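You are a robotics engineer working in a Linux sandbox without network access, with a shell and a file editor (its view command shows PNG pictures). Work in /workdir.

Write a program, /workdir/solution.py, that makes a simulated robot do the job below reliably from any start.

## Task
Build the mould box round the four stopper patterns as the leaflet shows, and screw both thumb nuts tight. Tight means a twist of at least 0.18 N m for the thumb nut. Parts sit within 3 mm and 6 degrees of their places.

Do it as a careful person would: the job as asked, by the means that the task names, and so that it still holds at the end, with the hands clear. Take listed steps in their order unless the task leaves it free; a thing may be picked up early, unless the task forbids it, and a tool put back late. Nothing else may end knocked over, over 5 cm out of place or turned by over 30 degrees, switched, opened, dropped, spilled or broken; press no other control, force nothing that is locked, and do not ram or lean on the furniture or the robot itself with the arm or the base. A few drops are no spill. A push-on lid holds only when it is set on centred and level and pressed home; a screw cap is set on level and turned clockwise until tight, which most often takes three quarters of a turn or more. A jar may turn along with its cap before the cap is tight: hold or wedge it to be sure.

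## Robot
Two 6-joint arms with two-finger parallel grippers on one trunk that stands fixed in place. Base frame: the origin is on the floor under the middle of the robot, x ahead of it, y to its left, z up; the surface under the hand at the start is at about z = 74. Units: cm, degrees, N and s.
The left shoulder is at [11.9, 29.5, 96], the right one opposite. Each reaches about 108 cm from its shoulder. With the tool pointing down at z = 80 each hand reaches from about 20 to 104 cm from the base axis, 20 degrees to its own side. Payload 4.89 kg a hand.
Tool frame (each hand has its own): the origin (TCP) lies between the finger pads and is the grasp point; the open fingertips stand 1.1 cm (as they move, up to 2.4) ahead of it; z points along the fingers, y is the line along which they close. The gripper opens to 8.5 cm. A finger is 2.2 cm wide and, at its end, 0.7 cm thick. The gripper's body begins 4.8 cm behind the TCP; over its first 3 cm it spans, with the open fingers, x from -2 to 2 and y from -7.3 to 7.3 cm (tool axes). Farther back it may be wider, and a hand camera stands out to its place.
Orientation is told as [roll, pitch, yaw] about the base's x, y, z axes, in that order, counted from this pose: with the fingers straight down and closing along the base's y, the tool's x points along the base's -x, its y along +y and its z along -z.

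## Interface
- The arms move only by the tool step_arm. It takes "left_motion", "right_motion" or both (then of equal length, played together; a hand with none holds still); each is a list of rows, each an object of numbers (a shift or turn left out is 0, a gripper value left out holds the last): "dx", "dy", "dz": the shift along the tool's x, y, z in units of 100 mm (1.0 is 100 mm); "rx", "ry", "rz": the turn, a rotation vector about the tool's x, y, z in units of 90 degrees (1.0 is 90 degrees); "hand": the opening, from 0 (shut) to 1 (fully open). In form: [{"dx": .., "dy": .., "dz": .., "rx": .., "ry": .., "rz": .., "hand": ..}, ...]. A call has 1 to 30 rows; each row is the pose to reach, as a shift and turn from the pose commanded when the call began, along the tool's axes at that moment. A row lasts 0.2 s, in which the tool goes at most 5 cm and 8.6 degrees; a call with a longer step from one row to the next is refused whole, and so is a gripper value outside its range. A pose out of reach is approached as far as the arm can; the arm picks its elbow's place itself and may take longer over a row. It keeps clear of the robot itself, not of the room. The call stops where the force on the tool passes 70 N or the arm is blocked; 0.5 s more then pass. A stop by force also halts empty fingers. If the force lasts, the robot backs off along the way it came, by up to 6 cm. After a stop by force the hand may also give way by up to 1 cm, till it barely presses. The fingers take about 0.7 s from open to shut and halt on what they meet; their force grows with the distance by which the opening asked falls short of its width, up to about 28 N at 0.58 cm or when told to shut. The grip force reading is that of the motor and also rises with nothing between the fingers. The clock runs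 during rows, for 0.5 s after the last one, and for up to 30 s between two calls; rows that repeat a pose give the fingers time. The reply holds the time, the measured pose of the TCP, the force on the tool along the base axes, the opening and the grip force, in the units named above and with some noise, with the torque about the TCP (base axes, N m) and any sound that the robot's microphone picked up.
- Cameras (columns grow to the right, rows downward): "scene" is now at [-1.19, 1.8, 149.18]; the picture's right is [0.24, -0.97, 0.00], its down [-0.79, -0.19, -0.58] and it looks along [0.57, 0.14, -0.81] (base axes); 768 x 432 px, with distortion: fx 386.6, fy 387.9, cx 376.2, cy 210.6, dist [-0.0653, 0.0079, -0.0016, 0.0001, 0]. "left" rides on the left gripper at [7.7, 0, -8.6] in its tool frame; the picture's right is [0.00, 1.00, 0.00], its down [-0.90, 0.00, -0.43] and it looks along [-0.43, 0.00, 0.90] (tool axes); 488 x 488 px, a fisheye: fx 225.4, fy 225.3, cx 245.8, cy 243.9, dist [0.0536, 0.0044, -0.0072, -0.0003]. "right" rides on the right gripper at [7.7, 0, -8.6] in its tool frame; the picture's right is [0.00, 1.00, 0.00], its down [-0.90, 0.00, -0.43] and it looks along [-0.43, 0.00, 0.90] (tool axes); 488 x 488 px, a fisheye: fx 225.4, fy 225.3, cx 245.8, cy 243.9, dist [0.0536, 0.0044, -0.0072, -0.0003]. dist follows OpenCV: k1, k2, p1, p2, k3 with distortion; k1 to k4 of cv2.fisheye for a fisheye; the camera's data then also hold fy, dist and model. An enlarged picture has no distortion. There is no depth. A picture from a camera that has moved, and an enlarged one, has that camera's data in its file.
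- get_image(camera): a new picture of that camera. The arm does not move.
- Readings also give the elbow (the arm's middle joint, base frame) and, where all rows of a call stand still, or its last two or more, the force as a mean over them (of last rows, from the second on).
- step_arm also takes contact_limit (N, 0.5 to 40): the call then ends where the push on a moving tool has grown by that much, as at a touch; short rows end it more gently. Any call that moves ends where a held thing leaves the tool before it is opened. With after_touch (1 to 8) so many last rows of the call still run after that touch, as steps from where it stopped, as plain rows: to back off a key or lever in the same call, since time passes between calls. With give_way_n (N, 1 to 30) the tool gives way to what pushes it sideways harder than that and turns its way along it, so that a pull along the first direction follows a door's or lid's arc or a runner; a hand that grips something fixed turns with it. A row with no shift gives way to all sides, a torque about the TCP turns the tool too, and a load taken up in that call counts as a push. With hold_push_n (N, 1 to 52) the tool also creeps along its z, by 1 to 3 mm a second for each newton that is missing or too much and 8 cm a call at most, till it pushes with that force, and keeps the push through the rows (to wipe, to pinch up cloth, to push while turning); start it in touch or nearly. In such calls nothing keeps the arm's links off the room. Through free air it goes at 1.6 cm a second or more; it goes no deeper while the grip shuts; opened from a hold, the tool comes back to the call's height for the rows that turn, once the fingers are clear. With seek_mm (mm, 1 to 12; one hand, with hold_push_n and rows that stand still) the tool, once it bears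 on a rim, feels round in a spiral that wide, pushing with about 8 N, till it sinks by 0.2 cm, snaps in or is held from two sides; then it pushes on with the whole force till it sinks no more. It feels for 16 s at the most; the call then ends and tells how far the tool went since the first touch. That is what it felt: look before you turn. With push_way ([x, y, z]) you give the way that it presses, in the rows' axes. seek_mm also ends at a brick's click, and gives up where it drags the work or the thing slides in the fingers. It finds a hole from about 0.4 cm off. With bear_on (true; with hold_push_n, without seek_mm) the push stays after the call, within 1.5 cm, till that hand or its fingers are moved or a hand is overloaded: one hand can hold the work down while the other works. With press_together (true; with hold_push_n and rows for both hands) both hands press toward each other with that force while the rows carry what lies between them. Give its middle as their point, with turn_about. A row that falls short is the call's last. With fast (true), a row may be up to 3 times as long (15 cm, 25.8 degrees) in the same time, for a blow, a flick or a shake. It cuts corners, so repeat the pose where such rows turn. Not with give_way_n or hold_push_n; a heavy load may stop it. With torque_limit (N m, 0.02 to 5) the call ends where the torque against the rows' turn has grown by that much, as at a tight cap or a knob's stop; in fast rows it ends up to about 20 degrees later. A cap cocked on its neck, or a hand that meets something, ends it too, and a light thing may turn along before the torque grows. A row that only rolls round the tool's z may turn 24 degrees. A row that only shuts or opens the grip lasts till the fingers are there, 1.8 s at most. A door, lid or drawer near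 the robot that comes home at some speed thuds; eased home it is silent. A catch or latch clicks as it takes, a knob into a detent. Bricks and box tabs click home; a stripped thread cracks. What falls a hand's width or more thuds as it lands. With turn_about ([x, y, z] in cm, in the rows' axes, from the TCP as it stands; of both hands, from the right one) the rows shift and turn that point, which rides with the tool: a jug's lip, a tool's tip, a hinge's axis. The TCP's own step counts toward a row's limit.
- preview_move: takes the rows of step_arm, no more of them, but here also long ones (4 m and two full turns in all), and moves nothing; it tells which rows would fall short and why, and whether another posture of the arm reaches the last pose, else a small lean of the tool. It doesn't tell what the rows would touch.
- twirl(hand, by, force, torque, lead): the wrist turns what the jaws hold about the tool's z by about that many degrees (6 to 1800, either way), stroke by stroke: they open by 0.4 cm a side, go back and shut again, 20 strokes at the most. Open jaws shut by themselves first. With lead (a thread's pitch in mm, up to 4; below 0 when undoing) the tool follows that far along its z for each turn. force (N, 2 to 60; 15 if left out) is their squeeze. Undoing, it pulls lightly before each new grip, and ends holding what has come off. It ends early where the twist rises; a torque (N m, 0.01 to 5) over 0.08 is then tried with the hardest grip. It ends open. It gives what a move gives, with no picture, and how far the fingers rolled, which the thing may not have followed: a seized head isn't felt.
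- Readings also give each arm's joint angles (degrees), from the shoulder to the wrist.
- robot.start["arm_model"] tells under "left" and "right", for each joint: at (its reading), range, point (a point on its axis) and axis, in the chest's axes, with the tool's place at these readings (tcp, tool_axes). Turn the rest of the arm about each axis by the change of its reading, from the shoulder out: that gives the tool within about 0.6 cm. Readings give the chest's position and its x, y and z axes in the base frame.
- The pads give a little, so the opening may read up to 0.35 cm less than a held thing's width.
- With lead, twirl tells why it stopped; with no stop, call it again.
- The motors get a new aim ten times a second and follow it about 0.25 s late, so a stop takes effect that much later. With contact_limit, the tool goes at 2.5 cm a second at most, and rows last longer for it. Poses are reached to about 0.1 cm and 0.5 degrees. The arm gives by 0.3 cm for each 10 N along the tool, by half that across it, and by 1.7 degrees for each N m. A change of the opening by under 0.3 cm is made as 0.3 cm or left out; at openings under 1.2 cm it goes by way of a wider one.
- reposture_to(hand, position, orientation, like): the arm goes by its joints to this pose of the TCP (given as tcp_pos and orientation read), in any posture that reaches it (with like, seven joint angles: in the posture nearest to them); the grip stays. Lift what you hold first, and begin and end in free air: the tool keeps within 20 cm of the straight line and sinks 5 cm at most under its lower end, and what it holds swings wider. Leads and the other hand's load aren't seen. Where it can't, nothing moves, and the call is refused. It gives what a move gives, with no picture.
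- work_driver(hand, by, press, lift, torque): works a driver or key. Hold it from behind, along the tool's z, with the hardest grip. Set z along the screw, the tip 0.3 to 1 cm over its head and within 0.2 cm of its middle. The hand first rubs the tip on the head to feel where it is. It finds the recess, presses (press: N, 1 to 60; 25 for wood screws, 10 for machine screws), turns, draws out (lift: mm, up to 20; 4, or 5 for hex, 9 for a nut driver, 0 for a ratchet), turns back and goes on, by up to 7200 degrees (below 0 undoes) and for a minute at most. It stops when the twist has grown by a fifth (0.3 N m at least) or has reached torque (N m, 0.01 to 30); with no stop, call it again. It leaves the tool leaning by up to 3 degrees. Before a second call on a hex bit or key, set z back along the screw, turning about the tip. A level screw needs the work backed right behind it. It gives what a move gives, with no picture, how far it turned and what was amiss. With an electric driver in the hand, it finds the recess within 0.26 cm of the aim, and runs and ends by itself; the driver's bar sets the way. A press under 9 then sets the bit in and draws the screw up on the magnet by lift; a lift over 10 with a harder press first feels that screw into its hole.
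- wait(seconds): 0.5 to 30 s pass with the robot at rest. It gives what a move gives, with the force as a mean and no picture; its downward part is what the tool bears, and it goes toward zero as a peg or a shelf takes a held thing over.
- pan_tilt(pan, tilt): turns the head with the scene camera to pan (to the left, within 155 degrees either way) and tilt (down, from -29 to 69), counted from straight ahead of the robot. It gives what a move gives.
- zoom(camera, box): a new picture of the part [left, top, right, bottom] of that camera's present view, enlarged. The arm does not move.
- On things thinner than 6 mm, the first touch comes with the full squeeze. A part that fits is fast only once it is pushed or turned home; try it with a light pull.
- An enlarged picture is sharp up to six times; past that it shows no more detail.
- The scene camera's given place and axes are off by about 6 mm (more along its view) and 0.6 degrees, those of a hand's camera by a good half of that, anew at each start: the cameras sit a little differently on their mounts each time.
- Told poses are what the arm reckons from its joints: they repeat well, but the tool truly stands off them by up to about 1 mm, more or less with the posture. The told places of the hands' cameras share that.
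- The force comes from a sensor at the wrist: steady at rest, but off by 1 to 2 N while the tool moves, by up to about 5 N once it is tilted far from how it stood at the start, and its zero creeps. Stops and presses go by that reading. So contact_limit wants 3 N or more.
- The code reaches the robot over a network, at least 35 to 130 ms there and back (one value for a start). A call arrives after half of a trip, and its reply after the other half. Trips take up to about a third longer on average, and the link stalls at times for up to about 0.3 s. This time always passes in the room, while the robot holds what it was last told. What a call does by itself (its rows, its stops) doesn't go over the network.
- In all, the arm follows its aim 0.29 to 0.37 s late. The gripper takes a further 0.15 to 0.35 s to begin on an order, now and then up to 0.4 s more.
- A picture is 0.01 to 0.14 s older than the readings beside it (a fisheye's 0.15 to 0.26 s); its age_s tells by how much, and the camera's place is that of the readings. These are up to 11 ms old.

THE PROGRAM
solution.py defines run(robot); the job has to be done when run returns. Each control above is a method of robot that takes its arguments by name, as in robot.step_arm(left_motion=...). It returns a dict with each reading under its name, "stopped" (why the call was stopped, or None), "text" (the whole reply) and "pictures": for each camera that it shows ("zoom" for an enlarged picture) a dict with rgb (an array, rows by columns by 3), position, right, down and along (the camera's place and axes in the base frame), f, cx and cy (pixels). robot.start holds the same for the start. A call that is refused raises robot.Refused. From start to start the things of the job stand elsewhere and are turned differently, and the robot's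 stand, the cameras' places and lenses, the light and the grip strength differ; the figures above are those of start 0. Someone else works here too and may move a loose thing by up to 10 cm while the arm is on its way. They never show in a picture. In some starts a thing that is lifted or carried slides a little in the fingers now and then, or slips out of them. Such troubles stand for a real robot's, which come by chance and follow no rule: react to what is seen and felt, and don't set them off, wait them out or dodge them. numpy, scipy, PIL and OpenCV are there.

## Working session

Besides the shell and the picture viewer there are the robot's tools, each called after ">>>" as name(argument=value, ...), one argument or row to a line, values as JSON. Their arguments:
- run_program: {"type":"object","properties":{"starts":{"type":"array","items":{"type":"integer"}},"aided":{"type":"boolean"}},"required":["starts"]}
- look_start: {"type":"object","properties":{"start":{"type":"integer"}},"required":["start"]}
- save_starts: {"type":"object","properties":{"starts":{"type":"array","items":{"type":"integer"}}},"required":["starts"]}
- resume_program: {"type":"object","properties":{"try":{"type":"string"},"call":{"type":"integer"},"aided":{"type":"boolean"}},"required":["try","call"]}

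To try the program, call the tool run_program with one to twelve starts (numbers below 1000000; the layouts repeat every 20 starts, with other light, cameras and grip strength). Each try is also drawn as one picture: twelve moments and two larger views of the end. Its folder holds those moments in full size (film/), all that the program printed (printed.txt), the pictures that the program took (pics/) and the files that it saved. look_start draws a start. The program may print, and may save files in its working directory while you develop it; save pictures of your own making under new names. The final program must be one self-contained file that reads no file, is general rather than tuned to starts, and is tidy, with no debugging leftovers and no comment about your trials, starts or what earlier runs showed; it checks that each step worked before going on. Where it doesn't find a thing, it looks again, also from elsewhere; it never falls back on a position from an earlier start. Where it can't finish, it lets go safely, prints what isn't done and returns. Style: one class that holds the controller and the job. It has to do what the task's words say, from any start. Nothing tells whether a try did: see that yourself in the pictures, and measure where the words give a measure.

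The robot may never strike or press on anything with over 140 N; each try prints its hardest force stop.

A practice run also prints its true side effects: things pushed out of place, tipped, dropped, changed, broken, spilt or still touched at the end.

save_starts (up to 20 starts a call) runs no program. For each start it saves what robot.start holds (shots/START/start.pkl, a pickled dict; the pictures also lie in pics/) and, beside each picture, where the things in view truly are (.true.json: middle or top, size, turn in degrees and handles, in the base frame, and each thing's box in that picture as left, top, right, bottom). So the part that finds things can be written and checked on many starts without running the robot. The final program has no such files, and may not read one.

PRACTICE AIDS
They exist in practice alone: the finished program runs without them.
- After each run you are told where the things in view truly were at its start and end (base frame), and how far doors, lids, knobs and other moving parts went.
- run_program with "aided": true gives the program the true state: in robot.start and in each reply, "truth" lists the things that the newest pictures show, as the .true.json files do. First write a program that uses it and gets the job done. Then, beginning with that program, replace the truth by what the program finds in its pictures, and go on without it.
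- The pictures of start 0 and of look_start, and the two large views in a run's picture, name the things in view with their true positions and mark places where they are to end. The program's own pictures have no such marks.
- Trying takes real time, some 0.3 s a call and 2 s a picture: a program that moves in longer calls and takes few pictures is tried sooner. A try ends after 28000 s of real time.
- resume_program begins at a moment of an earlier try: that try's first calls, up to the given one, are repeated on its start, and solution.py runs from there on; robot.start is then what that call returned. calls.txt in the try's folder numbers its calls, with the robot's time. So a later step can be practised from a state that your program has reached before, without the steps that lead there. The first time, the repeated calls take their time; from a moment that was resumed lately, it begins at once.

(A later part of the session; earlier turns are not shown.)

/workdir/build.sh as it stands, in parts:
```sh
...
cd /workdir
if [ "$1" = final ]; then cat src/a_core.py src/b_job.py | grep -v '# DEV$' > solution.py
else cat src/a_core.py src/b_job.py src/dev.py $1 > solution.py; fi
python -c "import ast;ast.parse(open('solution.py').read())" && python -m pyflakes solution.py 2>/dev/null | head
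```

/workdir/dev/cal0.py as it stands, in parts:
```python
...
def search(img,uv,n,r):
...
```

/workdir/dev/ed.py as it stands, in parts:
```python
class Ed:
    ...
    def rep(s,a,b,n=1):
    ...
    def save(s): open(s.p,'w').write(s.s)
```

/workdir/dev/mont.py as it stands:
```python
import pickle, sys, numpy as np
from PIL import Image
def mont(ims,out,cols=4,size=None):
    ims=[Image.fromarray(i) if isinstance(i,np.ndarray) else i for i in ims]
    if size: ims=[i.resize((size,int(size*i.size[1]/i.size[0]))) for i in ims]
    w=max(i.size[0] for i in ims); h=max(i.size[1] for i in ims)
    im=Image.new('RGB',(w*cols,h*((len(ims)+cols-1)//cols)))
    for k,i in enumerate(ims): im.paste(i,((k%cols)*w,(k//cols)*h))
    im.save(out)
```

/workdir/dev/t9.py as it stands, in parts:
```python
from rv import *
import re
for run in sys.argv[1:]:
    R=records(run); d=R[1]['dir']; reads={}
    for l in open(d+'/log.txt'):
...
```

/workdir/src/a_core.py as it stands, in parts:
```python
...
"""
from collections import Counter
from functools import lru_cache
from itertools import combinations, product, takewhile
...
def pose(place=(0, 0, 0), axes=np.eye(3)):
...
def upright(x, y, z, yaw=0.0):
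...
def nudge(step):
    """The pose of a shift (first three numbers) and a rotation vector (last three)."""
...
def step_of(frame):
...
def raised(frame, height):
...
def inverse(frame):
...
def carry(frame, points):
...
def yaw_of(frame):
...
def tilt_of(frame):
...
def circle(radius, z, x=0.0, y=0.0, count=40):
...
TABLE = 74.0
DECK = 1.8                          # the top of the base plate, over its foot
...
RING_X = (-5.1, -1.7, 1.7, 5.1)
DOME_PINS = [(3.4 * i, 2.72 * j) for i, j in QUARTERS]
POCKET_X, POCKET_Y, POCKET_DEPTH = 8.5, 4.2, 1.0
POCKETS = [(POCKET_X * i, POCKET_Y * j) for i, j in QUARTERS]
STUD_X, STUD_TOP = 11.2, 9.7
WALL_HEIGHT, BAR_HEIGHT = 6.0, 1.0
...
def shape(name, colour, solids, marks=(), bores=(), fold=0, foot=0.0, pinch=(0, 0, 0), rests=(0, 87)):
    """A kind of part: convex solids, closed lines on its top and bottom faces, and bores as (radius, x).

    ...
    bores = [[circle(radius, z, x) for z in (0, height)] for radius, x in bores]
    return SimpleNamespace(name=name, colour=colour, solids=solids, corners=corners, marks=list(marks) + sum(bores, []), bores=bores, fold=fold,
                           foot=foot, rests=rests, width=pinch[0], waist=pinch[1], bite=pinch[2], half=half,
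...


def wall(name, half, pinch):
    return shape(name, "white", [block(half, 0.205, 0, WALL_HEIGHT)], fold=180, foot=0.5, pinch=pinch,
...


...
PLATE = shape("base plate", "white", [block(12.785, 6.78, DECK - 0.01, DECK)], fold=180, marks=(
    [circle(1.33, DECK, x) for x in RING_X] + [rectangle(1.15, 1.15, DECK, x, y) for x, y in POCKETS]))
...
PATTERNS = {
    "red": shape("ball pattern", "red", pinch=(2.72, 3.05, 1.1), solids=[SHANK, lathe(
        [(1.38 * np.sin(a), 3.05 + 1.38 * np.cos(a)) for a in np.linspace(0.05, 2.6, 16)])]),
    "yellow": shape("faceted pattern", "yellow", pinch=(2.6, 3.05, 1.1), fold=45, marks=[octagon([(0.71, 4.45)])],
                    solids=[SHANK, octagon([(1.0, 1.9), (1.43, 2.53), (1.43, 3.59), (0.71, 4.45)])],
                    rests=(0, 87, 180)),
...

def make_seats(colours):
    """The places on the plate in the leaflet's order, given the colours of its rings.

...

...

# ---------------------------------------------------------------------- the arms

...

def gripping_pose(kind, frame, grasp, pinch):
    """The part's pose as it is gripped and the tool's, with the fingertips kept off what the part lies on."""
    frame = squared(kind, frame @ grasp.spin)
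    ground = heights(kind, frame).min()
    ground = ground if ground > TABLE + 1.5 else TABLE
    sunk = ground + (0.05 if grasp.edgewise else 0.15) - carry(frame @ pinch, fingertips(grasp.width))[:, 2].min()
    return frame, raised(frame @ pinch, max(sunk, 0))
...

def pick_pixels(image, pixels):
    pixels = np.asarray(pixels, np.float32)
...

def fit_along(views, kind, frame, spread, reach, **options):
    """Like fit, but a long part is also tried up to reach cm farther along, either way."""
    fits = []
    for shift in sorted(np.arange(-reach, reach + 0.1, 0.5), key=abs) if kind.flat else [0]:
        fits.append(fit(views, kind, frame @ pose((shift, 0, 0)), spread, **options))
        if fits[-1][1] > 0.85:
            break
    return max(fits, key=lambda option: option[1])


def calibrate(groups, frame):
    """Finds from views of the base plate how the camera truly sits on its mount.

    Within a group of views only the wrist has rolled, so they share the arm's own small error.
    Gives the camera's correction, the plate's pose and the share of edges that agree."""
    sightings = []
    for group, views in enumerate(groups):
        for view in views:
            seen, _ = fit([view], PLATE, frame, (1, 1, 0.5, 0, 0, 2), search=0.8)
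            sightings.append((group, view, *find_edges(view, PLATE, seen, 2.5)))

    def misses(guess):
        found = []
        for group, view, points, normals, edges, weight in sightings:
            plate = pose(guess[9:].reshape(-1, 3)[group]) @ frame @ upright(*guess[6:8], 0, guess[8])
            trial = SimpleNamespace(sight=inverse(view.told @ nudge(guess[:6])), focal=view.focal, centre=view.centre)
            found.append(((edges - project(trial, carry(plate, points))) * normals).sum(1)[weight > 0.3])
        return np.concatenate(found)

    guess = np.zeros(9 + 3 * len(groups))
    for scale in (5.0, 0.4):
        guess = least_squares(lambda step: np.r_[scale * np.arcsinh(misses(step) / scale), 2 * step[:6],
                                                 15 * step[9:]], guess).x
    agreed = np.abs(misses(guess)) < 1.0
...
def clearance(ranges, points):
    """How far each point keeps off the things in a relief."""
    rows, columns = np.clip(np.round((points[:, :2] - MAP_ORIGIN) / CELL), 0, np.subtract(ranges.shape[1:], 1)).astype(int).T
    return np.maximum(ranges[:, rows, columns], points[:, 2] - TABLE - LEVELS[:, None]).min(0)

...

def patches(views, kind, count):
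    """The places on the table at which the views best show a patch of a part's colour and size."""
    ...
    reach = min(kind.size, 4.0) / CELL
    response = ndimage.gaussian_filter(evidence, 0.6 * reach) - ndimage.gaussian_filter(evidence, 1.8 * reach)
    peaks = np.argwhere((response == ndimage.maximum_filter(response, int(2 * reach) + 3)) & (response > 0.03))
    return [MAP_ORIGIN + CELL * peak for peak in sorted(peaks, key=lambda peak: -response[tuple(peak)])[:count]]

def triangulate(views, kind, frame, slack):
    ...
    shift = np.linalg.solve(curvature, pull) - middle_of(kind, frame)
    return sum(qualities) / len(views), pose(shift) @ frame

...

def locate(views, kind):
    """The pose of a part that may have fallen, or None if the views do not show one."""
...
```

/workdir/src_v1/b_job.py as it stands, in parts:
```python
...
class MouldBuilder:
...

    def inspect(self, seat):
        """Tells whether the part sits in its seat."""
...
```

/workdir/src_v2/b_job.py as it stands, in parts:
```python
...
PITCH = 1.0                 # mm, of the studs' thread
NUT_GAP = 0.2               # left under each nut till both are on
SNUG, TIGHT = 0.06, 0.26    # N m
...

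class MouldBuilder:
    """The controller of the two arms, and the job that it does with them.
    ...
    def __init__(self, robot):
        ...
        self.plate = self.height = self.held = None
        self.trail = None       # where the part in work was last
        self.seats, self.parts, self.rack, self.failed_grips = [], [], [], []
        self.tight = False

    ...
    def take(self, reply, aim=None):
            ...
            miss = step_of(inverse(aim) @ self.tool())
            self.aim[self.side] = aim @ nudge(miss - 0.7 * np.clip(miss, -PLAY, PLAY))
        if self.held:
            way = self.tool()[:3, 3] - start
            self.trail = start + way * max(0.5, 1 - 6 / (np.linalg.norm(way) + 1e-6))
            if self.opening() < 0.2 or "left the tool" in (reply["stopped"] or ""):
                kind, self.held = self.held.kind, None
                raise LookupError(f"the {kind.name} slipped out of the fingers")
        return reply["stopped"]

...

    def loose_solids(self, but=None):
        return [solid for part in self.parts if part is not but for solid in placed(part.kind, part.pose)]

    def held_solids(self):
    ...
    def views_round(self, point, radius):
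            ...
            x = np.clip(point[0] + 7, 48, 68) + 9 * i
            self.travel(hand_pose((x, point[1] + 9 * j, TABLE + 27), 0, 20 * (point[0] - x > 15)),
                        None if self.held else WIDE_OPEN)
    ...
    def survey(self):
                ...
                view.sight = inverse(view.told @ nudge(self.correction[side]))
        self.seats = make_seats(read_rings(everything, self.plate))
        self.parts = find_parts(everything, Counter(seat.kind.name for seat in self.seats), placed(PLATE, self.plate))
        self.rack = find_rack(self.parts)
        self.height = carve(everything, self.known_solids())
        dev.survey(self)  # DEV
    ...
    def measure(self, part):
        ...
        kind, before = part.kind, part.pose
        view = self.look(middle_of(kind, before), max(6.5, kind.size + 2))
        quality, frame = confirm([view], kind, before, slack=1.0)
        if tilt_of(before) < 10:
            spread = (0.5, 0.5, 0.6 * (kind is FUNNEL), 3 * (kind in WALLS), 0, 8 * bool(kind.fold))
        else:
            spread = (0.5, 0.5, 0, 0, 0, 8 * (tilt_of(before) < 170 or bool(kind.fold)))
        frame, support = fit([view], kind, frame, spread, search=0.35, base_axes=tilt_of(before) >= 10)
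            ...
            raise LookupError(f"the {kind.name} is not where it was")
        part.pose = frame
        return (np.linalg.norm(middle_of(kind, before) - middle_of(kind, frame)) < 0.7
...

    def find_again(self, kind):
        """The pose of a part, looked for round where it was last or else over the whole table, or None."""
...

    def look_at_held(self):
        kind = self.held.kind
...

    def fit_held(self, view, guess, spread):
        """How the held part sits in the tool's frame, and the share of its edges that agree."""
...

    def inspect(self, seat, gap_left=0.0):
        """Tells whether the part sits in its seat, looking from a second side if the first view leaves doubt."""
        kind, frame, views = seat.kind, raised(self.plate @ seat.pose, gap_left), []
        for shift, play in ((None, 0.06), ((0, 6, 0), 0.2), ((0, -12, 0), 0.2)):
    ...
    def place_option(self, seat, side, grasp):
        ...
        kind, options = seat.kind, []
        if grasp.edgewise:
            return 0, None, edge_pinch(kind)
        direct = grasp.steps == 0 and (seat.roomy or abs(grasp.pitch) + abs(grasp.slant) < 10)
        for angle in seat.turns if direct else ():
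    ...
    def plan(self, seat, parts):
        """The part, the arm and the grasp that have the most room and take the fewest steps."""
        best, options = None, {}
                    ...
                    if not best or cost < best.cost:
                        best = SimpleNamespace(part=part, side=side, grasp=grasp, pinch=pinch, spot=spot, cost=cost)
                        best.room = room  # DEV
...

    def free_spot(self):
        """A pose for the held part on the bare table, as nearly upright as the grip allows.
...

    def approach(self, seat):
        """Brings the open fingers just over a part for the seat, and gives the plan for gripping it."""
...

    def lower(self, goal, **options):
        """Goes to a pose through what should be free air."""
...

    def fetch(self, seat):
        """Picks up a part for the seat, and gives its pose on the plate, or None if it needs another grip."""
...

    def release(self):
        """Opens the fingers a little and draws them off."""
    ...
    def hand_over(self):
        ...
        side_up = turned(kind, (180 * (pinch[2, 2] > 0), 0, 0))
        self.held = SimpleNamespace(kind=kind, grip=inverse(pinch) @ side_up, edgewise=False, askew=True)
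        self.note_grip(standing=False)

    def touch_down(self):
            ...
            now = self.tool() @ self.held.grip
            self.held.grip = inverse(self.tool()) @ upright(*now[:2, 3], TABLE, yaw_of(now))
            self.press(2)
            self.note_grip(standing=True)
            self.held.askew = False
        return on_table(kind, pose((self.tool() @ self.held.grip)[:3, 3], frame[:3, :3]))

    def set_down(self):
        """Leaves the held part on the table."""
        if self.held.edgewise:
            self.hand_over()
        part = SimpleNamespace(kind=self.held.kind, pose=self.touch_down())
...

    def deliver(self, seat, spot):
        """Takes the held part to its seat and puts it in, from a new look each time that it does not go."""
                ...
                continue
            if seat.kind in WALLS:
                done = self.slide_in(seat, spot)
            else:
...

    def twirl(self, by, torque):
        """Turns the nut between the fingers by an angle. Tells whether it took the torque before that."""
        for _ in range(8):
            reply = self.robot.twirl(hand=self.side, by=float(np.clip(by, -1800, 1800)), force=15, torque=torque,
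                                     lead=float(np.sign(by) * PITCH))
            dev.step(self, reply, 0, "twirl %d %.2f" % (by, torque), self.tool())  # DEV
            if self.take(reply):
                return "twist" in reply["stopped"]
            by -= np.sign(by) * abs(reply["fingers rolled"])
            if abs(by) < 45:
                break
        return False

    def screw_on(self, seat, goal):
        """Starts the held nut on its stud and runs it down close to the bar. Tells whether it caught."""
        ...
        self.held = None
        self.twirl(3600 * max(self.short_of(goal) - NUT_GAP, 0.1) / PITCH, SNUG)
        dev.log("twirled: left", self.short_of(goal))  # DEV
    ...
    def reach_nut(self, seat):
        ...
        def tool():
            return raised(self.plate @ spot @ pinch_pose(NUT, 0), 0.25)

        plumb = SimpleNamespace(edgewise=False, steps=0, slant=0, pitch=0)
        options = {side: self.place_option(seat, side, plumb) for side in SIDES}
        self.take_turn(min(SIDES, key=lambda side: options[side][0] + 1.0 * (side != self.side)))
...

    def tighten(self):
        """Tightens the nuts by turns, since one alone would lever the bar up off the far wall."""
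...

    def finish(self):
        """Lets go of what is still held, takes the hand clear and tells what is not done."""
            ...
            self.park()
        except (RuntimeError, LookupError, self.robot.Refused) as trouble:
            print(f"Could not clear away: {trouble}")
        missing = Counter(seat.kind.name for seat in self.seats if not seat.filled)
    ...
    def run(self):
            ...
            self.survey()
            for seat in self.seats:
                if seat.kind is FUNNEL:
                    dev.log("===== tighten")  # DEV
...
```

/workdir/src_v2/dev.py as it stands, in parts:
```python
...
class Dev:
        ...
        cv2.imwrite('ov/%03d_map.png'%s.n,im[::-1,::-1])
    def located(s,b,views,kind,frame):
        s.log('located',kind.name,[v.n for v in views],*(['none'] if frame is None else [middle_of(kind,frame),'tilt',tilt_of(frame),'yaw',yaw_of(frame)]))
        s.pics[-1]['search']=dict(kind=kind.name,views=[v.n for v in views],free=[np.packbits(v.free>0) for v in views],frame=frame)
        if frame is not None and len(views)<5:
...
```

```bash
cd /workdir && ls runs | tr '\n' ' ' && for r in runs/012_start* runs/011_start*; do echo $r; grep -h "twirl\|turned: left" $r/log.txt | sed -e 's/\[[^]]*\]//g' | cut -c1-170 | awk '{printf "%s\n",$0}' | sed -e 's/ e  F  M//' | head -22 | cut -c1-110; done | head -120
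```

```text
002_start0 003_start0 004_start0 005_start0 006_start0 007_start20 007_start21 007_start25 007_start29 007_start30 007_start32 007_start35 007_start36 009_start0 010_start2 010_start3 010_start4 010_start6 011_start11 011_start3 011_start7 011_start8 012_start0 012_start10 012_start15 012_start17 012_start2 012_start4 012_start5 012_start9 runs/012_start0
runs/012_start10
turned: left 0.49
   . 569 r t1102 n0 twirl 1052 0.06    w 4.12 0.10  rolled 920.0
   . 570 r t1126 n0 twirl 132 0.06    w 4.12 0.10  rolled 132.0
twirled: left 0.24
turned: left 0.58
   . 592 r t1227 n0 twirl 1384 0.06    w 4.12 0.00  rolled 930.0
   . 593 r t1268 n0 twirl 454 0.06    w 4.12 0.00  rolled 455.0
twirled: left 0.22
   . 602 l t1355 n0 twirl 3600 0.06    w 4.12 0.10 STOP the twist at the wrist rose to the torque asked for ro
   . 603 l t1367 n0 twirl -180 0.26    w 4.12 0.10  rolled -180.0
   . 609 l t1453 n0 twirl 3600 0.26    w 4.12 0.00 STOP the twist at the wrist rose to the torque asked for ro
   . 617 l t1482 n0 twirl 3600 0.26    w 4.12 0.10 STOP the twist at the wrist rose to the torque asked for ro
   . 625 l t1507 n0 twirl 3600 0.26    w 4.16 0.00 STOP the twist at the wrist rose to the torque asked for ro
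runs/012_start15
runs/012_start17
runs/012_start2
runs/012_start4
turned: left 0.51
   . 909 l t1963 n0 twirl 1106 0.06    w 4.20 0.10  rolled 920.0
   . 910 l t1991 n0 twirl 186 0.06    w 4.20 0.00  rolled 187.0
twirled: left 0.33
turned: left 0.48
   . 932 l t2087 n0 twirl 1013 0.06    w 4.13 0.00  rolled 930.0
   . 933 l t2109 n0 twirl 83 0.06    w 4.13 0.10  rolled 83.0
twirled: left 0.33
   . 941 l t2189 n0 twirl 3600 0.06    w 4.13 0.00  rolled 1050.0
   . 942 l t2223 n0 twirl 2550 0.06    w 4.13 0.10 STOP the twist at the wrist rose to the torque asked for ro
   . 943 l t2238 n0 twirl -180 0.26    w 4.13 0.20 STOP the twist at the wrist rose to the torque asked for ro
   . 949 l t2260 n0 twirl 3600 0.26    w 4.23 0.00 STOP the twist at the wrist rose to the torque asked for ro
   . 961 l t2288 n0 twirl 3600 0.26    w 4.13 0.00 STOP the twist at the wrist rose to the torque asked for ro
   . 969 l t2312 n0 twirl 3600 0.26    w 4.23 0.00 STOP the twist at the wrist rose to the torque asked for ro
runs/012_start5
turned: left 0.51
   . 548 r t1017 n0 twirl 1112 0.06    w 4.16 0.10  rolled 940.0
   . 549 r t1043 n0 twirl 172 0.06    w 4.16 0.00  rolled 172.0
twirled: left 0.27
turned: left 0.49
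   . 571 r t1144 n0 twirl 1028 0.06    w 4.16 0.10  rolled 930.0
   . 572 r t1167 n0 twirl 98 0.06    w 4.16 0.00  rolled 99.0
twirled: left 0.33
   . 580 r t1252 n0 twirl 3600 0.06    w 4.16 0.00  rolled 1050.0
   . 581 r t1278 n0 twirl 2550 0.06    w 4.16 0.10 STOP the twist at the wrist rose to the torque asked for ro
   . 582 r t1313 n0 twirl -180 0.26    w 4.16 0.00  rolled -180.0
   . 588 r t1351 n0 twirl 3600 0.26    w 4.16 0.20 STOP it turns too hard, or the strokes slip, at about 0.23 
   . 596 r t1375 n0 twirl 3600 0.26    w 4.16 0.00 STOP the twist at the wrist rose to the torque asked for ro
   . 604 r t1402 n0 twirl 3600 0.26    w 4.16 0.00 STOP the twist at the wrist rose to the torque asked for ro
   . 612 r t1451 n0 twirl 3600 0.26    w 4.16 0.00 STOP the twist at the wrist rose to the torque asked for ro
runs/012_start9
runs/011_start11
turned: left 0.76
   . 560 r t1104 n0 twirl    w 4.15 0.10  time: 1103.6 | left_tcp_pos:  | left_orientation:  | left_ft_force: 
twirled: left 0.57
   . 561 r t1168 n0 twirl    w 4.15 0.10  time: 1168.2 | left_tcp_pos:  | left_orientation:  | left_ft_force: 
twirled: left 0.28
   . 562 r t1233 n0 twirl    w 4.15 0.10  time: 1233.0 | left_tcp_pos:  | left_orientation:  | left_ft_force: 
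twirled: left 0.16
   . 563 r t1296 n0 twirl    w 4.15 0.00 STOP the twist at the wrist rose to the torque asked for time: 1296.4
twirled: left 0.06
turned: left 0.75
   . 585 l t1403 n0 twirl    w 4.15 0.10  time: 1402.7 | left_tcp_pos:  | left_orientation:  | left_ft_force: 
twirled: left 0.50
   . 586 l t1466 n0 twirl    w 4.15 0.10  time: 1466.4 | left_tcp_pos:  | left_orientation:  | left_ft_force: 
twirled: left 0.40
   . 587 l t1512 n0 twirl    w 4.15 0.20 STOP the twist at the wrist rose to the torque asked for time: 1511.8
twirled: left 0.33
runs/011_start3
turned: left 0.66
   . 553 r t999 n0 twirl    w 4.16 0.10  time: 999.0 | left_tcp_pos:  | left_orientation:  | left_ft_force:  |
twirled: left 0.47
   . 554 r t1061 n0 twirl    w 4.16 0.10  time: 1061.0 | left_tcp_pos:  | left_orientation:  | left_ft_force: 
twirled: left 0.19
   . 555 r t1123 n0 twirl    w 4.12 0.10  time: 1123.4 | left_tcp_pos:  | left_orientation:  | left_ft_force: 
twirled: left -0.10
   . 556 r t1182 n0 twirl    w 4.12 0.10 STOP the twist at the wrist rose to the torque asked for time: 1182.4
twirled: left -0.27
runs/011_start7
turned: left 0.77
   . 495 r t946 n0 twirl    w 4.16 0.10  time: 945.8 | left_tcp_pos:  | left_orientation:  | left_ft_force:  |
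twirled: left 0.60
   . 496 r t1008 n0 twirl    w 4.16 0.10  time: 1007.8 | left_tcp_pos:  | left_orientation:  | left_ft_force: 
twirled: left 0.38
   . 497 r t1070 n0 twirl    w 4.12 0.10  time: 1070.3 | left_tcp_pos:  | left_orientation:  | left_ft_force: 
twirled: left 0.19
   . 498 r t1130 n0 twirl    w 4.12 0.10 STOP the twist at the wrist rose to the torque asked for time: 1129.5
twirled: left 0.10
runs/011_start8
turned: left 0.66
   . 536 r t967 n0 twirl    w 4.12 0.10  time: 967.2 | left_tcp_pos:  | left_orientation:  | left_ft_force:  |
twirled: left 0.43
   . 537 r t1031 n0 twirl    w 4.12 0.10  time: 1031.0 | left_tcp_pos:  | left_orientation:  | left_ft_force: 
twirled: left 0.34
   . 538 r t1075 n0 twirl    w 4.07 0.00 STOP the twist at the wrist rose to the torque asked for time: 1074.8
twirled: left 0.35
turned: left 0.60
   . 559 r t1169 n0 twirl    w 4.12 0.10  time: 1168.9 | left_tcp_pos:  | left_orientation:  | left_ft_force: 
twirled: left 0.38
   . 560 r t1232 n0 twirl    w 4.12 0.10  time: 1232.5 | left_tcp_pos:  | left_orientation:  | left_ft_force: 
twirled: left 0.06
   . 561 r t1305 n0 twirl    w 4.12 0.00 STOP the twist at the wrist rose to the torque asked for time: 1304.9
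twirled: left -0.16
```

```bash
cd /workdir && cat dev/ed.py dev/rv.py dev/sum.sh dev/ov.py
```

```text
class Ed:
    def __init__(s,p): s.p=p; s.s=open(p).read()
    def rep(s,a,b,n=1):
        assert s.s.count(a)==n,(a,s.s.count(a)); s.s=s.s.replace(a,b); return s
    def between(s,a,b,new):
        i=s.s.index(a); j=s.s.index(b,i); s.s=s.s[:i]+new+s.s[j:]; return s
    def save(s): open(s.p,'w').write(s.s)
import sys,pickle,time,glob,json; sys.path[:0]=['src','dev']
from a_core import *
import a_core
from mont import mont
np.set_printoptions(precision=2,suppress=True,linewidth=200)
KINDS={k.name:k for k in LOOSE_KINDS+[PLATE]}
import os
RECAL=pickle.load(open('dev/recal.pkl','rb')) if os.path.exists('dev/recal.pkl') else {}
def records(run):
    d=glob.glob(f'runs/{run}*')[0]; R={r['n']:r for r in pickle.load(open(d+'/views.pkl','rb'))}
    for r in R.values(): r['dir']=d
    return R
def view(R,n,last=True):
    r=R[n]; rgb=cv2.imread(r['dir']+'/raw/%03d.jpg'%n)[...,::-1].copy()
    corr=[q for q in R.values() if q['side']==r['side']][-1]['correction'] if last else r['correction']
    corr=RECAL.get((r['dir'],r['side']),corr)
    v=make_view({**r['pic'],'rgb':rgb},r['tone'],r['opening'],corr); v.n=n; v.side=r['side']; v.fits=r.get('fits',[]); return v
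def draw(v,kind,T,im=None,col=(0,255,255)):
    im=(255*(v.rgb/255.)**.75).astype(np.uint8) if im is None else im
    p,n,o=trace(v,kind,T)
    for u in project(v,carry(T,p)):
        if 0<=u[0]<im.shape[1]-1 and 0<=u[1]<im.shape[0]-1: im[int(round(u[1])),int(round(u[0]))]=col
    return im
def classes(v):
    out=np.zeros(v.rgb.shape,np.float32)
    for c,col in dict(table=(90,60,40),white=(255,255,255),black=(255,0,255),red=(255,0,0),green=(0,255,0),blue=(0,0,255),yellow=(255,255,0),orange=(255,128,0)).items():
        s=colour_score(v,c)[...,None]; out=out*(1-s)+s*np.array(col)
    return (out*(0.3+0.7*v.free[...,None])).astype(np.uint8)
class _D:
    verbose=False
    def log(s,*a):
        if s.verbose: print(*[np.round(x,2) if isinstance(x,(float,np.ndarray)) else x for x in a])
a_core.dev=_D()
KINDS.update({k.name:k for k in WALLS})
def survey_of(run):
    R=records(run); V=[view(R,n) for n in range(1,25)]
    d=R[1]['dir']; l=[x for x in open(d+'/log.txt') if x.startswith('survey')][0].split()
    x,y=eval(l[2]); return R,V,upright(x,y,74,float(l[3]))
#!/bin/bash
# per-seat summary, only seats with something of note
for r in /workdir/runs/$1*; do echo "## $(basename $r) $(grep END $r/log.txt | cut -c1-60)"; python - $r/log.txt "$2" <<'P'
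import sys,re
t=open(sys.argv[1]).read(); full=sys.argv[2]=='all'
for sec in t.split('===== ')[1:]:
    L=sec.split('\n'); out=[]
    for l in L[1:]:
        if l.startswith('touch'): out.append('t'+l.split()[2])
        elif l.startswith('sought'): out.append('SEEK'+l.split()[2])
        elif l.startswith('pressed'): out.append('p'+l.split()[2])
        elif l.startswith(('turned','twirled')): out.append(l[:2]+l.split()[2])
        elif l.startswith('SLIDE'): out.append('SLIDE'+l[6:])
        elif l.startswith('TROUBLE'): out.append('TROUBLE '+re.sub(r'.*Error\(','',l[8:])[-48:])
        elif l.startswith('located'): w=l.split(']',1)[1]; out.append('LOC'+w)
        elif l.startswith('plate again'): out.append('PLATE'+l[11:])
        elif l.startswith('plan'):
            m=re.search(r'(left|right) (\S+) pitch (\S+) slant (\S+) edge (\S+) steps (\S+) room (\S+) cost (\S+) direct (\S+)',l)
            if m[4]!='0' or m[9]=='False' or float(m[7])<.5: out.append(f'PLAN({m[1][0]} {m[2]} p{float(m[3]):.0f} s{m[4]} {"edge " if m[5]=="True" else ""}room{m[7]} {m[9][0]})')
        elif 'fit seated' in l:
            m=re.search(r' d (\S+) .* sup (\S+)',l)
            if full or float(m[2])<.7 or max(abs(float(x)) for x in m[1][1:-1].split(','))>.2: out.append(f'SEAT{m[1]}{m[2]}')
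        elif 'twirl ' in l and L[0].startswith('tighten'): m=re.search(r'twirl (\S+) (\S+) \S+,(\S+)\].*?(STOP .*)? ?rolled (\S+)',l); out.append(f'[{m[1]} {m[2]} z{m[3]} r{m[5]} {(m[4] or "")[5:]}]'.replace('the twist at the wrist rose to the torque asked for','TQ'))
        elif 'heard' in l: out.append(l[l.index('heard'):])
        elif 'Error' in l and not l.startswith(' '): out.append('EXC '+l)
    s=' '.join(out)
    if full or re.search('[A-Z]{3}|heard|tu',s): print(' ',L[0][:9],s)
P
done
import sys,glob; sys.path.insert(0,'dev')
from mont import mont
from PIL import Image
run=sys.argv[1]; fs=[]
for a in sys.argv[2:]:
    r=run
    if ':' in a: r,a=a.split(':')
    d=glob.glob(f'runs/{r}*')[0]
    if '-' in a and a[0].isdigit(): ns=range(int(a.split('-')[0]),int(a.split('-')[1])+1)
    elif a.isdigit(): ns=[int(a)]
    else: fs+=sorted(glob.glob(f'{d}/{a}')); continue
    for n in ns: fs+=sorted(glob.glob(f'{d}/ov/{n:03d}_*')) or glob.glob(f'{d}/raw/{n:03d}.jpg')
import os
size=int(os.environ.get('S',400)); cols=int(os.environ.get('C',4))
mont([Image.open(f).convert('RGB') for f in fs],'view/a.png',cols=min(cols,len(fs)),size=size)
```

```bash
cd /workdir && for r in runs/012_start{10,4,5} runs/011_start{11,3,7,8}; do echo $r; grep -h "n0 twirl" $r/log.txt | python -c "
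import sys,re
for l in sys.stdin:
    m=re.search(r'rolled:? (-?[\d.]+)',l); print(l.split()[2], (m[1] if m else '?')+('S' if 'STOP' in l else ''),end=' | ')
print()"; done; grep -h "too hard" runs/012_start5/log.txt | cut -c1-400
```

```text
runs/012_start10
r 920.0 | r 132.0 | r 930.0 | r 455.0 | l 803.0S | l -180.0 | l 993.0S | l 96.0S | l 0.0S | 
runs/012_start4
l 920.0 | l 187.0 | l 930.0 | l 83.0 | l 1050.0 | l 181.0S | l -29.0S | l 8.0S | l 0.0S | l 16.0S | 
runs/012_start5
r 940.0 | r 172.0 | r 930.0 | r 99.0 | r 1050.0 | r 51.0S | r -180.0 | r 160.0S | r 7.0S | r 46.0S | r 171.0S | 
runs/011_start11
r 930.0 | r 900.0 | r 900.0 | r 688.0S | l 930.0 | l 900.0 | l 219.0S | 
runs/011_start3
r 930.0 | r 900.0 | r 900.0 | r 637.0S | 
runs/011_start7
r 930.0 | r 900.0 | r 910.0 | r 625.0S | 
runs/011_start8
r 930.0 | r 900.0 | r 202.0S | r 930.0 | r 900.0 | r 621.0S | 
   . 588 r t1351 n0 twirl 3600 0.26 [70.41,-1.33,85.71] [0.,-0.2,28.2] e [0.02,0.01,-0.08] F [-0.1,0.4,-0.2] M [-0.03,-0.01,-0.01] w 4.16 0.20 STOP it turns too hard, or the strokes slip, at about 0.23 N m rolled 160.0
```

```bash
cd /workdir && cat > dev/e1.py <<'EOF'
import sys; sys.path.insert(0,'dev')
from ed import Ed
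a=Ed('src/a_core.py')
a.rep('''from collections import Counter
''','''import re
from collections import Counter
''')
a.between('    return SimpleNamespace(name=name, colour=colour','def wall(','''    return SimpleNamespace(name=name, colour=colour, solids=solids, corners=corners, bores=bores, fold=fold,
                           marks=list(marks) + sum(bores, []), foot=foot, rests=rests, half=half, height=height,
                           width=pinch[0], waist=pinch[1], bite=pinch[2], size=max(half[0], height / 2),
                           flat=fold == 180, ends_alike=fold >= 90)


''')
a.between('def make_seats(colours):','# ---------------------------------------------------------------------- the arms','''def leaflet(colours):
    """The seats on the plate for each of the leaflet's steps, given the colours of the plate's rings.

    A seat's pose is that of the gripped part, with the fingers closing along its y. It may
    be turned by the turns. The part is caught depth cm over it, the hand keeps aside of
    the part's axis by that much along the plate's y, and it may lean if it is roomy."""
    def seat(kind, x, y, z, depth, yaw=0.0, turns=(0, 180), aside=0.0, roomy=False):
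        return SimpleNamespace(kind=kind, pose=upright(x, y, z, yaw), depth=depth, turns=turns,
                               aside=aside, roomy=roomy, filled=False)

    rim = DECK + WALL_HEIGHT
    top = rim + BAR_HEIGHT
    return [[seat(PATTERNS[colour], x, 0, DECK, 1.05, 22.5 * (colour == "yellow"))
             for colour, x in zip(colours, RING_X)],
            [seat(DOME, x, y, DECK, 0.7, 90, aside=0.4 * np.sign(y)) for x, y in DOME_PINS],
            [seat(POST, x, y, DECK - POCKET_DEPTH, POCKET_DEPTH, turns=range(0, 360, 90)) for x, y in POCKETS],
            [seat(LONG_WALL, 0, i * POCKET_Y, DECK, WALL_HEIGHT, roomy=True) for i in (-1, 1)]
            + [seat(SHORT_WALL, i * POCKET_X, 0, DECK, WALL_HEIGHT, 90, roomy=True) for i in (-1, 1)],
            [seat(BAR, 0, 0, rim, STUD_TOP - rim, roomy=True)],
            [seat(NUT, i * STUD_X, 0, top, STUD_TOP - top, turns=range(0, 360, 30)) for i in (-1, 1)],
            [seat(FUNNEL, 0, 0, top - 1.3, 1.3, turns=range(0, 360, 30), roomy=True)]]


''')
a.between('def fit_along(','def calibrate(','''def fit_along(views, kind, frame, spread, reach, **options):
    """Like fit, but a long part is also tried up to reach cm farther along either way, coarsely and then finely."""
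    best = fit(views, kind, frame, spread, **options)
    for stride, count in ((0.5, int(reach / 0.5)), (0.15, 2)) if kind.flat else ():
        start = (inverse(frame) @ best[0])[0, 3]
        for index, way in product(range(1, count + 1), (-1, 1)):
            if best[1] < 0.85:
                trial = fit(views, kind, frame @ pose((start + way * index * stride, 0, 0)), spread, **options)
                best = max(best, trial, key=lambda option: option[1])
    return best


def remeasure(view, kind, frame):
    """The pose of a resting part from one view of where it was, or None if it is not there.

    A part that is hidden keeps its pose."""
    tilt = tilt_of(frame)
    if tilt < 10:
        spread = (0.5, 0.5, 0.6 * (kind is FUNNEL), 3 * (kind in WALLS), 0, 8 * bool(kind.fold))
    else:
        spread = (0.5, 0.5, 0, 0, 0, 8 * (tilt < 170 or bool(kind.fold)))
    seen, support = fit_along([view], kind, frame, spread, 1.0, search=0.35, base_axes=tilt >= 10)
    if support < 0.75:
        trial = fit([view], kind, confirm([view], kind, frame, slack=1.0)[1], spread, 0.35, base_axes=tilt >= 10)
        seen, support = max((seen, support), trial, key=lambda option: option[1])
    hit = match(view, kind, seen, 0.1)
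    dev.fit(None, "part", view, kind, frame, seen, hit[0] if hit else 0, support)  # DEV
    if support > 0.55 if kind.flat else hit and hit[0] > 0.3 and support > 0.4:
        return seen
    return None if kind.flat or match(view, kind, frame, 0.1) else frame


''')
a.rep('''def pick_pixels(image, pixels):''','''def hide_nearer(view, solids, point):
    """The view with those of the solids masked out that may stand in front of a point."""
    eye = inverse(view.sight)[:3, 3]
    return hide(view, [solid for solid in solids
                       if np.linalg.norm(solid - eye, axis=1).min() < np.linalg.norm(point - eye)])


def pick_pixels(image, pixels):''')
a.rep('''    rows, columns = np.clip(np.round((points[:, :2] - MAP_ORIGIN) / CELL), 0, np.subtract(ranges.shape[1:], 1)).astype(int).T
''','''    cells = np.round((points[:, :2] - MAP_ORIGIN) / CELL).astype(int)
    rows, columns = np.clip(cells, 0, np.subtract(ranges.shape[1:], 1)).T
''')
a.rep('def patches(views, kind, count):','def patches(views, kind, count, where):')
a.rep('''ndimage.gaussian_filter(evidence, 1.8 * reach)
''','''ndimage.gaussian_filter(evidence, 1.8 * reach)
    response[~where] = 0
''')
i=a.s.index('def locate(views, kind):')
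a.s=a.s[:i]+'''def nearest_views(views, place):
    """The four nearest of the views that show a place on the table."""
    ring = circle(1, TABLE + 1, *place[:2])
    showing = [view for view in views if pick_pixels(view.free, project(view, ring)[None]).any()]
    return sorted(showing, key=lambda view: np.linalg.norm(inverse(view.sight)[:3, 3] - ring[0]))[:4]


def locate(views, kind, where, guesses):
    """The pose of a part that may have fallen, within some cells of the map, or None if the views show none."""
    trials, found = guesses + (candidates(views, kind, 2, where) if kind.flat else []), []
    for place in patches(views, kind, 4, where):
        trials += lying_poses(nearest_views(views, place), kind, place)
    for frame in trials:
        near = nearest_views(views, middle_of(kind, frame))
        aloft = heights(kind, frame).min() - TABLE
        if aloft < 0.8 and not kind.flat:
            frame, spread = on_table(kind, frame), (0.5, 0.5, 0.03, 1.0, 1.0, 10)
        else:
            spread = (0.5, 0.5, 0.5, 8, 8, 8)
        frame, support = fit(near, kind, frame, spread, 0.7, base_axes=True)
        frame, support = fit_along(near, kind, frame, spread, 3.0 * (support > 0.3), base_axes=True)
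        quality = np.mean([hit[0] for hit in (match(view, kind, frame, 0.05) for view in near) if hit] or [0])
        dev.log("   rest", kind.name, middle_of(kind, frame), "tilt", tilt_of(frame), "yaw", yaw_of(frame), "aloft", aloft, heights(kind, frame).min() - TABLE, "q", quality, "sup", support)  # DEV
        shown = quality > 0.35 and support > 0.45 or kind.flat and support > 0.65
        if shown and -0.5 < heights(kind, frame).min() - TABLE < 9:
            found.append((quality + support, frame))
    return max(found, key=lambda option: option[0])[1] if found else None
'''
a.rep("return sum(qualities) / len(views), pose(shift) @ frame","return sum(qualities) / max(len(views), 1), pose(shift) @ frame")
a.rep('''def gripping_pose(kind, frame, grasp, pinch):''','''def is_aloft(kind, frame):
    """Whether a part rests on the plate or on something else as high."""
    return heights(kind, frame).min() > TABLE + 1.5


def gripping_pose(kind, frame, grasp, pinch):''')
a.rep('''    ground = heights(kind, frame).min()
    ground = ground if ground > TABLE + 1.5 else TABLE
''','''    ground = heights(kind, frame).min() if is_aloft(kind, frame) else TABLE
''')
a.save()

b=Ed('src/b_job.py')
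b.between('NUT_GAP = 0.2','class MouldBuilder','''RUN_DOWN = 1850             # how far a started nut turns till it is just short of the bar
SNUG, FIRM, TIGHT = 0.06, 0.21, 0.26    # N m
SPARE_ATTEMPTS = 12
PLUMB = SimpleNamespace(edgewise=False, steps=0, slant=0, pitch=0)


''')
b.rep('''        self.trail = None       # where the part in work was last
        self.seats, self.parts, self.rack, self.failed_grips = [], [], [], []
''','''        self.work = None        # the part that the hand has gone for, till it is seen in its seat or set down
        self.steps, self.seats, self.parts, self.rack, self.failed_grips = [], [], [], [], []
''')
b.rep("self.aim[self.side] = aim @ nudge(miss - 0.7 * np.clip(miss, -PLAY, PLAY))","self.aim[self.side] = nudge(step_of(aim @ nudge(miss - 0.7 * np.clip(miss, -PLAY, PLAY))))")
b.rep('''            self.trail = start + way * max(0.5, 1 - 6 / (np.linalg.norm(way) + 1e-6))
            if self.opening() < 0.2 or "left the tool" in (reply["stopped"] or ""):
                kind, self.held = self.held.kind, None
                raise LookupError(f"the {kind.name} slipped out of the fingers")
''','''            self.work.trail = start + way * max(0.5, 1 - 6 / (np.linalg.norm(way) + 1e-6))
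            if self.opening() < max(self.held.width - 0.7, 0.2) or "left the tool" in (reply["stopped"] or ""):
                self.held = None
                raise LookupError(f"the {self.work.kind.name} slipped out of the fingers")
''')
b.rep('''    def loose_solids(self, but=None):
        return [solid for part in self.parts if part is not but for solid in placed(part.kind, part.pose)]
''','''    def loose_solids(self, but=None):
        return [solid for part in self.parts if part is not but for solid in placed(part.kind, part.pose)]
''')
b.rep("TABLE + 27), 0, 20 * (point[0] - x > 15)),","TABLE + 27), 0, np.clip(1.5 * (point[0] - x), 0, 30)),")
b.rep('''        self.seats = make_seats(read_rings(everything, self.plate))
        self.parts = find_parts(everything, Counter(seat.kind.name for seat in self.seats), placed(PLATE, self.plate))
        self.rack = find_rack(self.parts)
''','''        self.steps = leaflet(read_rings(everything, self.plate))
        self.seats = sum(self.steps, [])
        self.rack, walls = find_rack(everything, placed(PLATE, self.plate))
        wanted = Counter(seat.kind.name for seat in self.seats)
        self.parts = walls + find_parts(everything, wanted, placed(PLATE, self.plate) + self.rack)
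''')
b.between('        view = self.look(middle_of(kind, before), max(6.5','        part.pose = frame','''        view = self.look(middle_of(kind, before), max(6.5, kind.size + 2))
        others = [] if kind.flat else self.loose_solids() + self.built_solids()
        frame = remeasure(hide_nearer(view, others, middle_of(kind, before)), kind, before)
        if frame is None:
            raise LookupError(f"the {kind.name} is not where it was")
''')
b.between('    def find_again(self, kind):','    def look_at_held','''    def find_again(self, kind, trail=None, guesses=()):
        """Looks for a part round where it was last, or else over the whole table, and notes where it is."""
        def locate_in(views, likely):
            others = self.loose_solids() + self.built_solids() + placed(PLATE, self.plate) * (kind in WALLS)
            views = [hide(view, others) for view in views]
            return dev.located(self, views, kind, locate(views, kind, low, likely), low, likely)  # DEV
            return locate(views, kind, low, likely)

        low = ndimage.minimum_filter(self.height, 9) < 3
        for near in [trail, None][trail is None:]:
            frame = locate_in(sum(self.scan().values(), []) if near is None else self.views_round(near, 20), [*guesses])
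            if frame is not None:
                frame = locate_in(self.views_round(middle_of(kind, frame), kind.size + 3), [frame])
            if frame is None:
                continue
            for seat in self.seats:
                if seat.kind is kind and is_home(kind, self.plate @ seat.pose, frame):
                    seat.filled = True
                    return
            self.parts.append(SimpleNamespace(kind=kind, pose=frame))
            return

''')
b.between('    def fit_held(self','    def inspect(self','''    def fit_held(self, view, guess, spread, search=0.35):
        """How the held part sits in the tool's frame, and the share of its edges that agree."""
        frame, support = fit_along([view], self.held.kind, view.tool @ guess, spread, search, search=search)
        dev.fit(self, "held", view, self.held.kind, view.tool @ guess, frame, 0, support)  # DEV
        return inverse(view.tool) @ frame, support

    def hold(self, grip, width, edgewise, askew):
        """Notes that the part in work is between the fingers."""
        self.held = SimpleNamespace(kind=self.work.kind, grip=grip, width=width, edgewise=edgewise, askew=askew)
        self.note_grip()

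    def note_grip(self):
        """Measures the part between the fingers. Unless it is askew, it stands where its height is known."""
        held, view = self.held, self.look_at_held()
        spread = (0.2, 0.2, 0.1, 1.5, 1.5, 0.5) if held.askew else (0.2, 0.2, 0.003, 0.3, 0.1, 0.5)
        grip, support = self.fit_held(view, held.grip, spread)
        if support > 0.5:
            held.grip = grip
        seen, _ = self.fit_held(view, held.grip, slide_spread(held.kind))
        off = step_of(inverse(held.grip) @ seen)
        held.seen = seen if np.linalg.norm(off[:3]) < 0.25 and np.linalg.norm(off[3:]) < 3 else held.grip

    def check_grip(self):
        """Follows up a slide of the held part in the fingers."""
        held, view, spread = self.held, self.look_at_held(), slide_spread(self.held.kind)
        _, still = fit([view], held.kind, view.tool @ held.seen, spread / 60, search=0.35)
        seen, support = self.fit_held(view, held.seen, spread)
        if support < 0.5:
            seen, support = max((seen, support), self.fit_held(view, held.seen, 3 * spread, search=1.0),
                                key=lambda option: option[1])
        if support > max(0.5, still + 0.2):
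            dev.log("SLIDE", step_of(inverse(held.seen) @ seen), still, support)  # DEV
            held.askew |= tilt_of(inverse(held.seen) @ seen) > 2.5
            held.grip, held.seen = seen @ inverse(held.seen) @ held.grip, seen

''')
b.rep("def inspect(self, seat, gap_left=0.0):","def inspect(self, seat):")
b.rep("seat.kind, raised(self.plate @ seat.pose, gap_left), []","seat.kind, self.plate @ seat.pose, []")
b.rep('''        if grasp.edgewise:
            return 0, None, edge_pinch(kind)
''','''        if grasp.edgewise:
            return (*self.place_option(seat, other_side(side), PLUMB)[:2], edge_pinch(kind))
''')
b.rep('''        """The part, the arm and the grasp that have the most room and take the fewest steps."""''','''        """The part, the arm and the grasp that have the most room and take the fewest steps, or None."""''')
b.between('                        best = SimpleNamespace(part=part, side=side','    def free_spot','''                        best = SimpleNamespace(seat=seat, part=part, side=side, grasp=grasp, pinch=pinch,
                                               spot=spot, room=room, cost=cost)
        if best: dev.log("plan", seat.kind.name, best.side, middle_of(seat.kind, best.part.pose), "pitch", best.grasp.pitch, "slant", best.grasp.slant, "edge", best.grasp.edgewise, "steps", best.grasp.steps, "room", best.room, "cost", best.cost, "direct", best.spot is not None)  # DEV
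        return best

    def choose(self, seats):
        """The plan for the next of some seats. A part on the plate goes first, and one that is hemmed in last."""
        plans = []
        for seat in seats:
            parts = [part for part in self.parts if part.kind is seat.kind]
            plan = self.plan(seat, [part for part in parts if is_aloft(part.kind, part.pose)] or parts)
            if plan and plan.room > 0.4:
                return plan
            plans += [plan] if plan else []
        if not plans:
            raise LookupError(f"no {seats[0].kind.name} was found within reach")
        return min(plans, key=lambda plan: plan.cost)

''')
b.between('    def approach(self, seat):','    def lower(self','''    def approach(self, plan):
        """Brings the open fingers just over a part, and gives the plan for gripping it as it is found."""
        def over(height):
            _, tool = gripping_pose(kind, part.pose, plan.grasp, plan.pinch)
            return drawn_back(tool, height - carry(tool, fingertips(plan.grasp.width + GAPE))[:, 2].min())

        kind, part = plan.part.kind, plan.part
        self.parts = [other for other in self.parts if other is not part]
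        self.work, part.seat = part, None
        for _ in range(4):
            part.trail = middle_of(kind, part.pose)
            self.take_turn(plan.side)
            top = heights(kind, part.pose).max()
            self.travel(raised(over(top + 1), max(CLEAR_Z - top - 1, 1)), plan.grasp.width + GAPE)
            if self.measure(part):
                self.lower(over(top + 1), stride=1.0, rest=2)
                if self.measure(part):
                    return plan
            plan = self.plan(plan.seat, [part]) or plan
        raise LookupError(f"the {kind.name} did not stay in its place")

''')
b.between('    def fetch(self, seat):','    def release(self):','''    def feel_ground(self, width):
        """Sets the open fingers so that their tips, which advance as they close to a width, end just off the ground."""
        tool = self.aim[self.side]
        if self.move(tool @ pose((0, 0, 1.0)), stride=0.08, contact_limit=4):
            tool = self.tool() @ pose((0, 0, tip_reach(self.opening()) - tip_reach(width) - 0.04))
        self.move(tool, stride=0.2, rest=2)

    def fetch(self, plan):
        """Picks up a part from just over it."""
        kind, grasp = plan.part.kind, plan.grasp
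        frame, tool = gripping_pose(kind, plan.part.pose, grasp, plan.pinch)
        if np.linalg.norm((self.tool() - tool)[:3, 3]) > 2.5:
            self.lower(drawn_back(tool, 1.0), stride=0.5)
        self.lower(tool, stride=0.3, rest=2)
        if grasp.edgewise:
            self.feel_ground(grasp.width)
        self.set_opening(grasp.width - 1 if grasp.edgewise else 0)
        if abs(self.opening() - grasp.width) > 0.25:
            self.failed_grips.append(tool)
            self.release()
            raise LookupError(f"the fingers missed the {kind.name}")
        grip = inverse(plan.pinch)
        grip[[0, 2], 3] = (inverse(self.tool()) @ frame)[[0, 2], 3]
        self.hold(grip, grasp.width, grasp.edgewise, askew=tilt_of(frame) > 1)
        if self.lift(3, contact_limit=20):
            self.release()
            raise RuntimeError(f"the {kind.name} is stuck")
        dev.lifted(self)  # DEV

''')
b.rep('''        self.held = SimpleNamespace(kind=kind, grip=inverse(pinch) @ side_up, edgewise=False, askew=True)
        self.note_grip(standing=False)
''','''        self.hold(inverse(pinch) @ side_up, kind.width, edgewise=False, askew=True)
''')
b.rep('''            self.held.grip = inverse(self.tool()) @ upright(*now[:2, 3], TABLE, yaw_of(now))
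            self.press(2)
            self.note_grip(standing=True)
            self.held.askew = False
''','''            self.held.grip, self.held.askew = inverse(self.tool()) @ upright(*now[:2, 3], TABLE, yaw_of(now)), False
            self.press(2)
            self.note_grip()
''')
b.between('        if self.held.edgewise:\n            self.hand_over()','    def deliver','''        self.work.pose = self.touch_down()
        self.release()
        self.parts.append(self.work)
        self.work = None

''')
b.rep('''            if seat.kind in WALLS:
                done = self.slide_in''','''            self.work.seat = seat
            if seat.kind in WALLS:
                done = self.slide_in''')
b.between('    def twirl(self, by, torque):','    def screw_on','''    def twirl(self, by, torque):
        """Turns the nut between the fingers by an angle. Tells whether it held firm before that."""
        while by > 45:
            reply = self.robot.twirl(hand=self.side, by=min(by, 1800), force=15, torque=torque, lead=PITCH)
            dev.step(self, reply, 0, "twirl %d %.2f" % (by, torque), self.tool())  # DEV
            if self.take(reply):
                slipped_at = re.search(r"about ([\\d.]+) N m", reply["stopped"])
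                return float(slipped_at[1]) >= FIRM if slipped_at else "twist" in reply["stopped"]
            by -= max(float(reply["fingers rolled"]), 200)
        return False

''')
b.rep("self.twirl(3600 * max(self.short_of(goal) - NUT_GAP, 0.1) / PITCH, SNUG)","self.twirl(RUN_DOWN, SNUG)")
b.rep("pinch_pose(NUT, 0), 0.25)","pinch_pose(NUT, 0), 0.1)")
b.rep('''        plumb = SimpleNamespace(edgewise=False, steps=0, slant=0, pitch=0)
''','')
b.rep("self.place_option(seat, side, plumb)","self.place_option(seat, side, PLUMB)")
b.between('    def tighten(self):','    def finish(self):','''    def tighten(self, seats):
        """Tightens the nuts by turns till neither gives any more."""
        held_firm, trouble = 0, "they kept turning"
        for seat in seats[::-1] * 4:
            try:
                self.reach_nut(seat)
                held_firm = held_firm + 1 if self.twirl(1800, TIGHT) else 0
                self.lift(3)
                self.inspect(seat)  # DEV
            except (RuntimeError, LookupError) as error:
                held_firm, trouble = 0, error
            if held_firm >= 3:
                self.tight = True
                return
        raise RuntimeError(f"the thumb nuts did not come tight: {trouble}")

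    def install(self, seats):
        """Takes a part for one of the seats, and puts it in if the grip allows."""
        if not any(part.kind is seat.kind for part, seat in product(self.parts, seats)):
            self.find_again(seats[0].kind)
            return
        plan = self.approach(self.choose(seats))
        dev.log("=====", plan.seat.kind.name, plan.seat.pose[:2, 3])  # DEV
        self.fetch(plan)
        if plan.grasp.edgewise:
            self.hand_over()
        if plan.spot is not None:
            self.deliver(plan.seat, plan.spot)

    def wind_up(self):
        """Sets the part in work down if it is still held, or else sees it in its seat or finds where it has got to."""
        part = self.work
        if self.held:
            self.set_down()
        elif part.seat and self.inspect(part.seat):
            part.seat.filled = True
        else:
            self.find_again(part.kind, part.trail, [part.pose])
        self.work = None

    def fill(self, seats):
        """Fills the seats of one step, starting over with a part whenever something goes wrong."""
        trouble = "a part was not found or needed too many grips"
        for _ in range(2 * (len(seats) + SPARE_ATTEMPTS)):
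            try:
                if self.work:
                    self.wind_up()
                else:
                    self.install([seat for seat in seats if not seat.filled])
            except (RuntimeError, LookupError) as error:
                trouble = error
                dev.log("TROUBLE", repr(trouble))  # DEV
            if all(seat.filled for seat in seats):
                return
        raise RuntimeError(trouble)

''')
b.rep('''        self.parts.append(self.work)
        self.work = None

''','''        self.parts.append(self.work)

''')
b.between('            for seat in self.seats:\n                if seat.kind is FUNNEL','        except (RuntimeError, LookupError, self.robot.Refused) as trouble:\n            print(f"Stopped','''            for seats in self.steps:
                self.fill(seats)
                if seats[0].kind is NUT:
                    dev.log("===== tighten")  # DEV
                    self.tighten(seats)
''')
b.save()
d=Ed('src/dev.py')
d.rep("def located(s,b,views,kind,frame):","def located(s,b,views,kind,frame,low,likely):")
d.rep("for v in views],frame=frame)","for v in views],frame=frame,low=np.packbits(low),likely=likely,plate=b.plate,built=b.built_solids(),loose=b.loose_solids())")
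d.save()
EOF
python dev/e1.py && ./build.sh && grep -n "trail\|standing=\|make_seats" src/*.py
```

```text
src/b_job.py:58:            self.work.trail = start + way * max(0.5, 1 - 6 / (np.linalg.norm(way) + 1e-6))
src/b_job.py:266:    def find_again(self, kind, trail=None, guesses=()):
src/b_job.py:275:        for near in [trail, None][trail is None:]:
src/b_job.py:432:            part.trail = middle_of(kind, part.pose)
src/b_job.py:688:            self.find_again(part.kind, part.trail, [part.pose])
```

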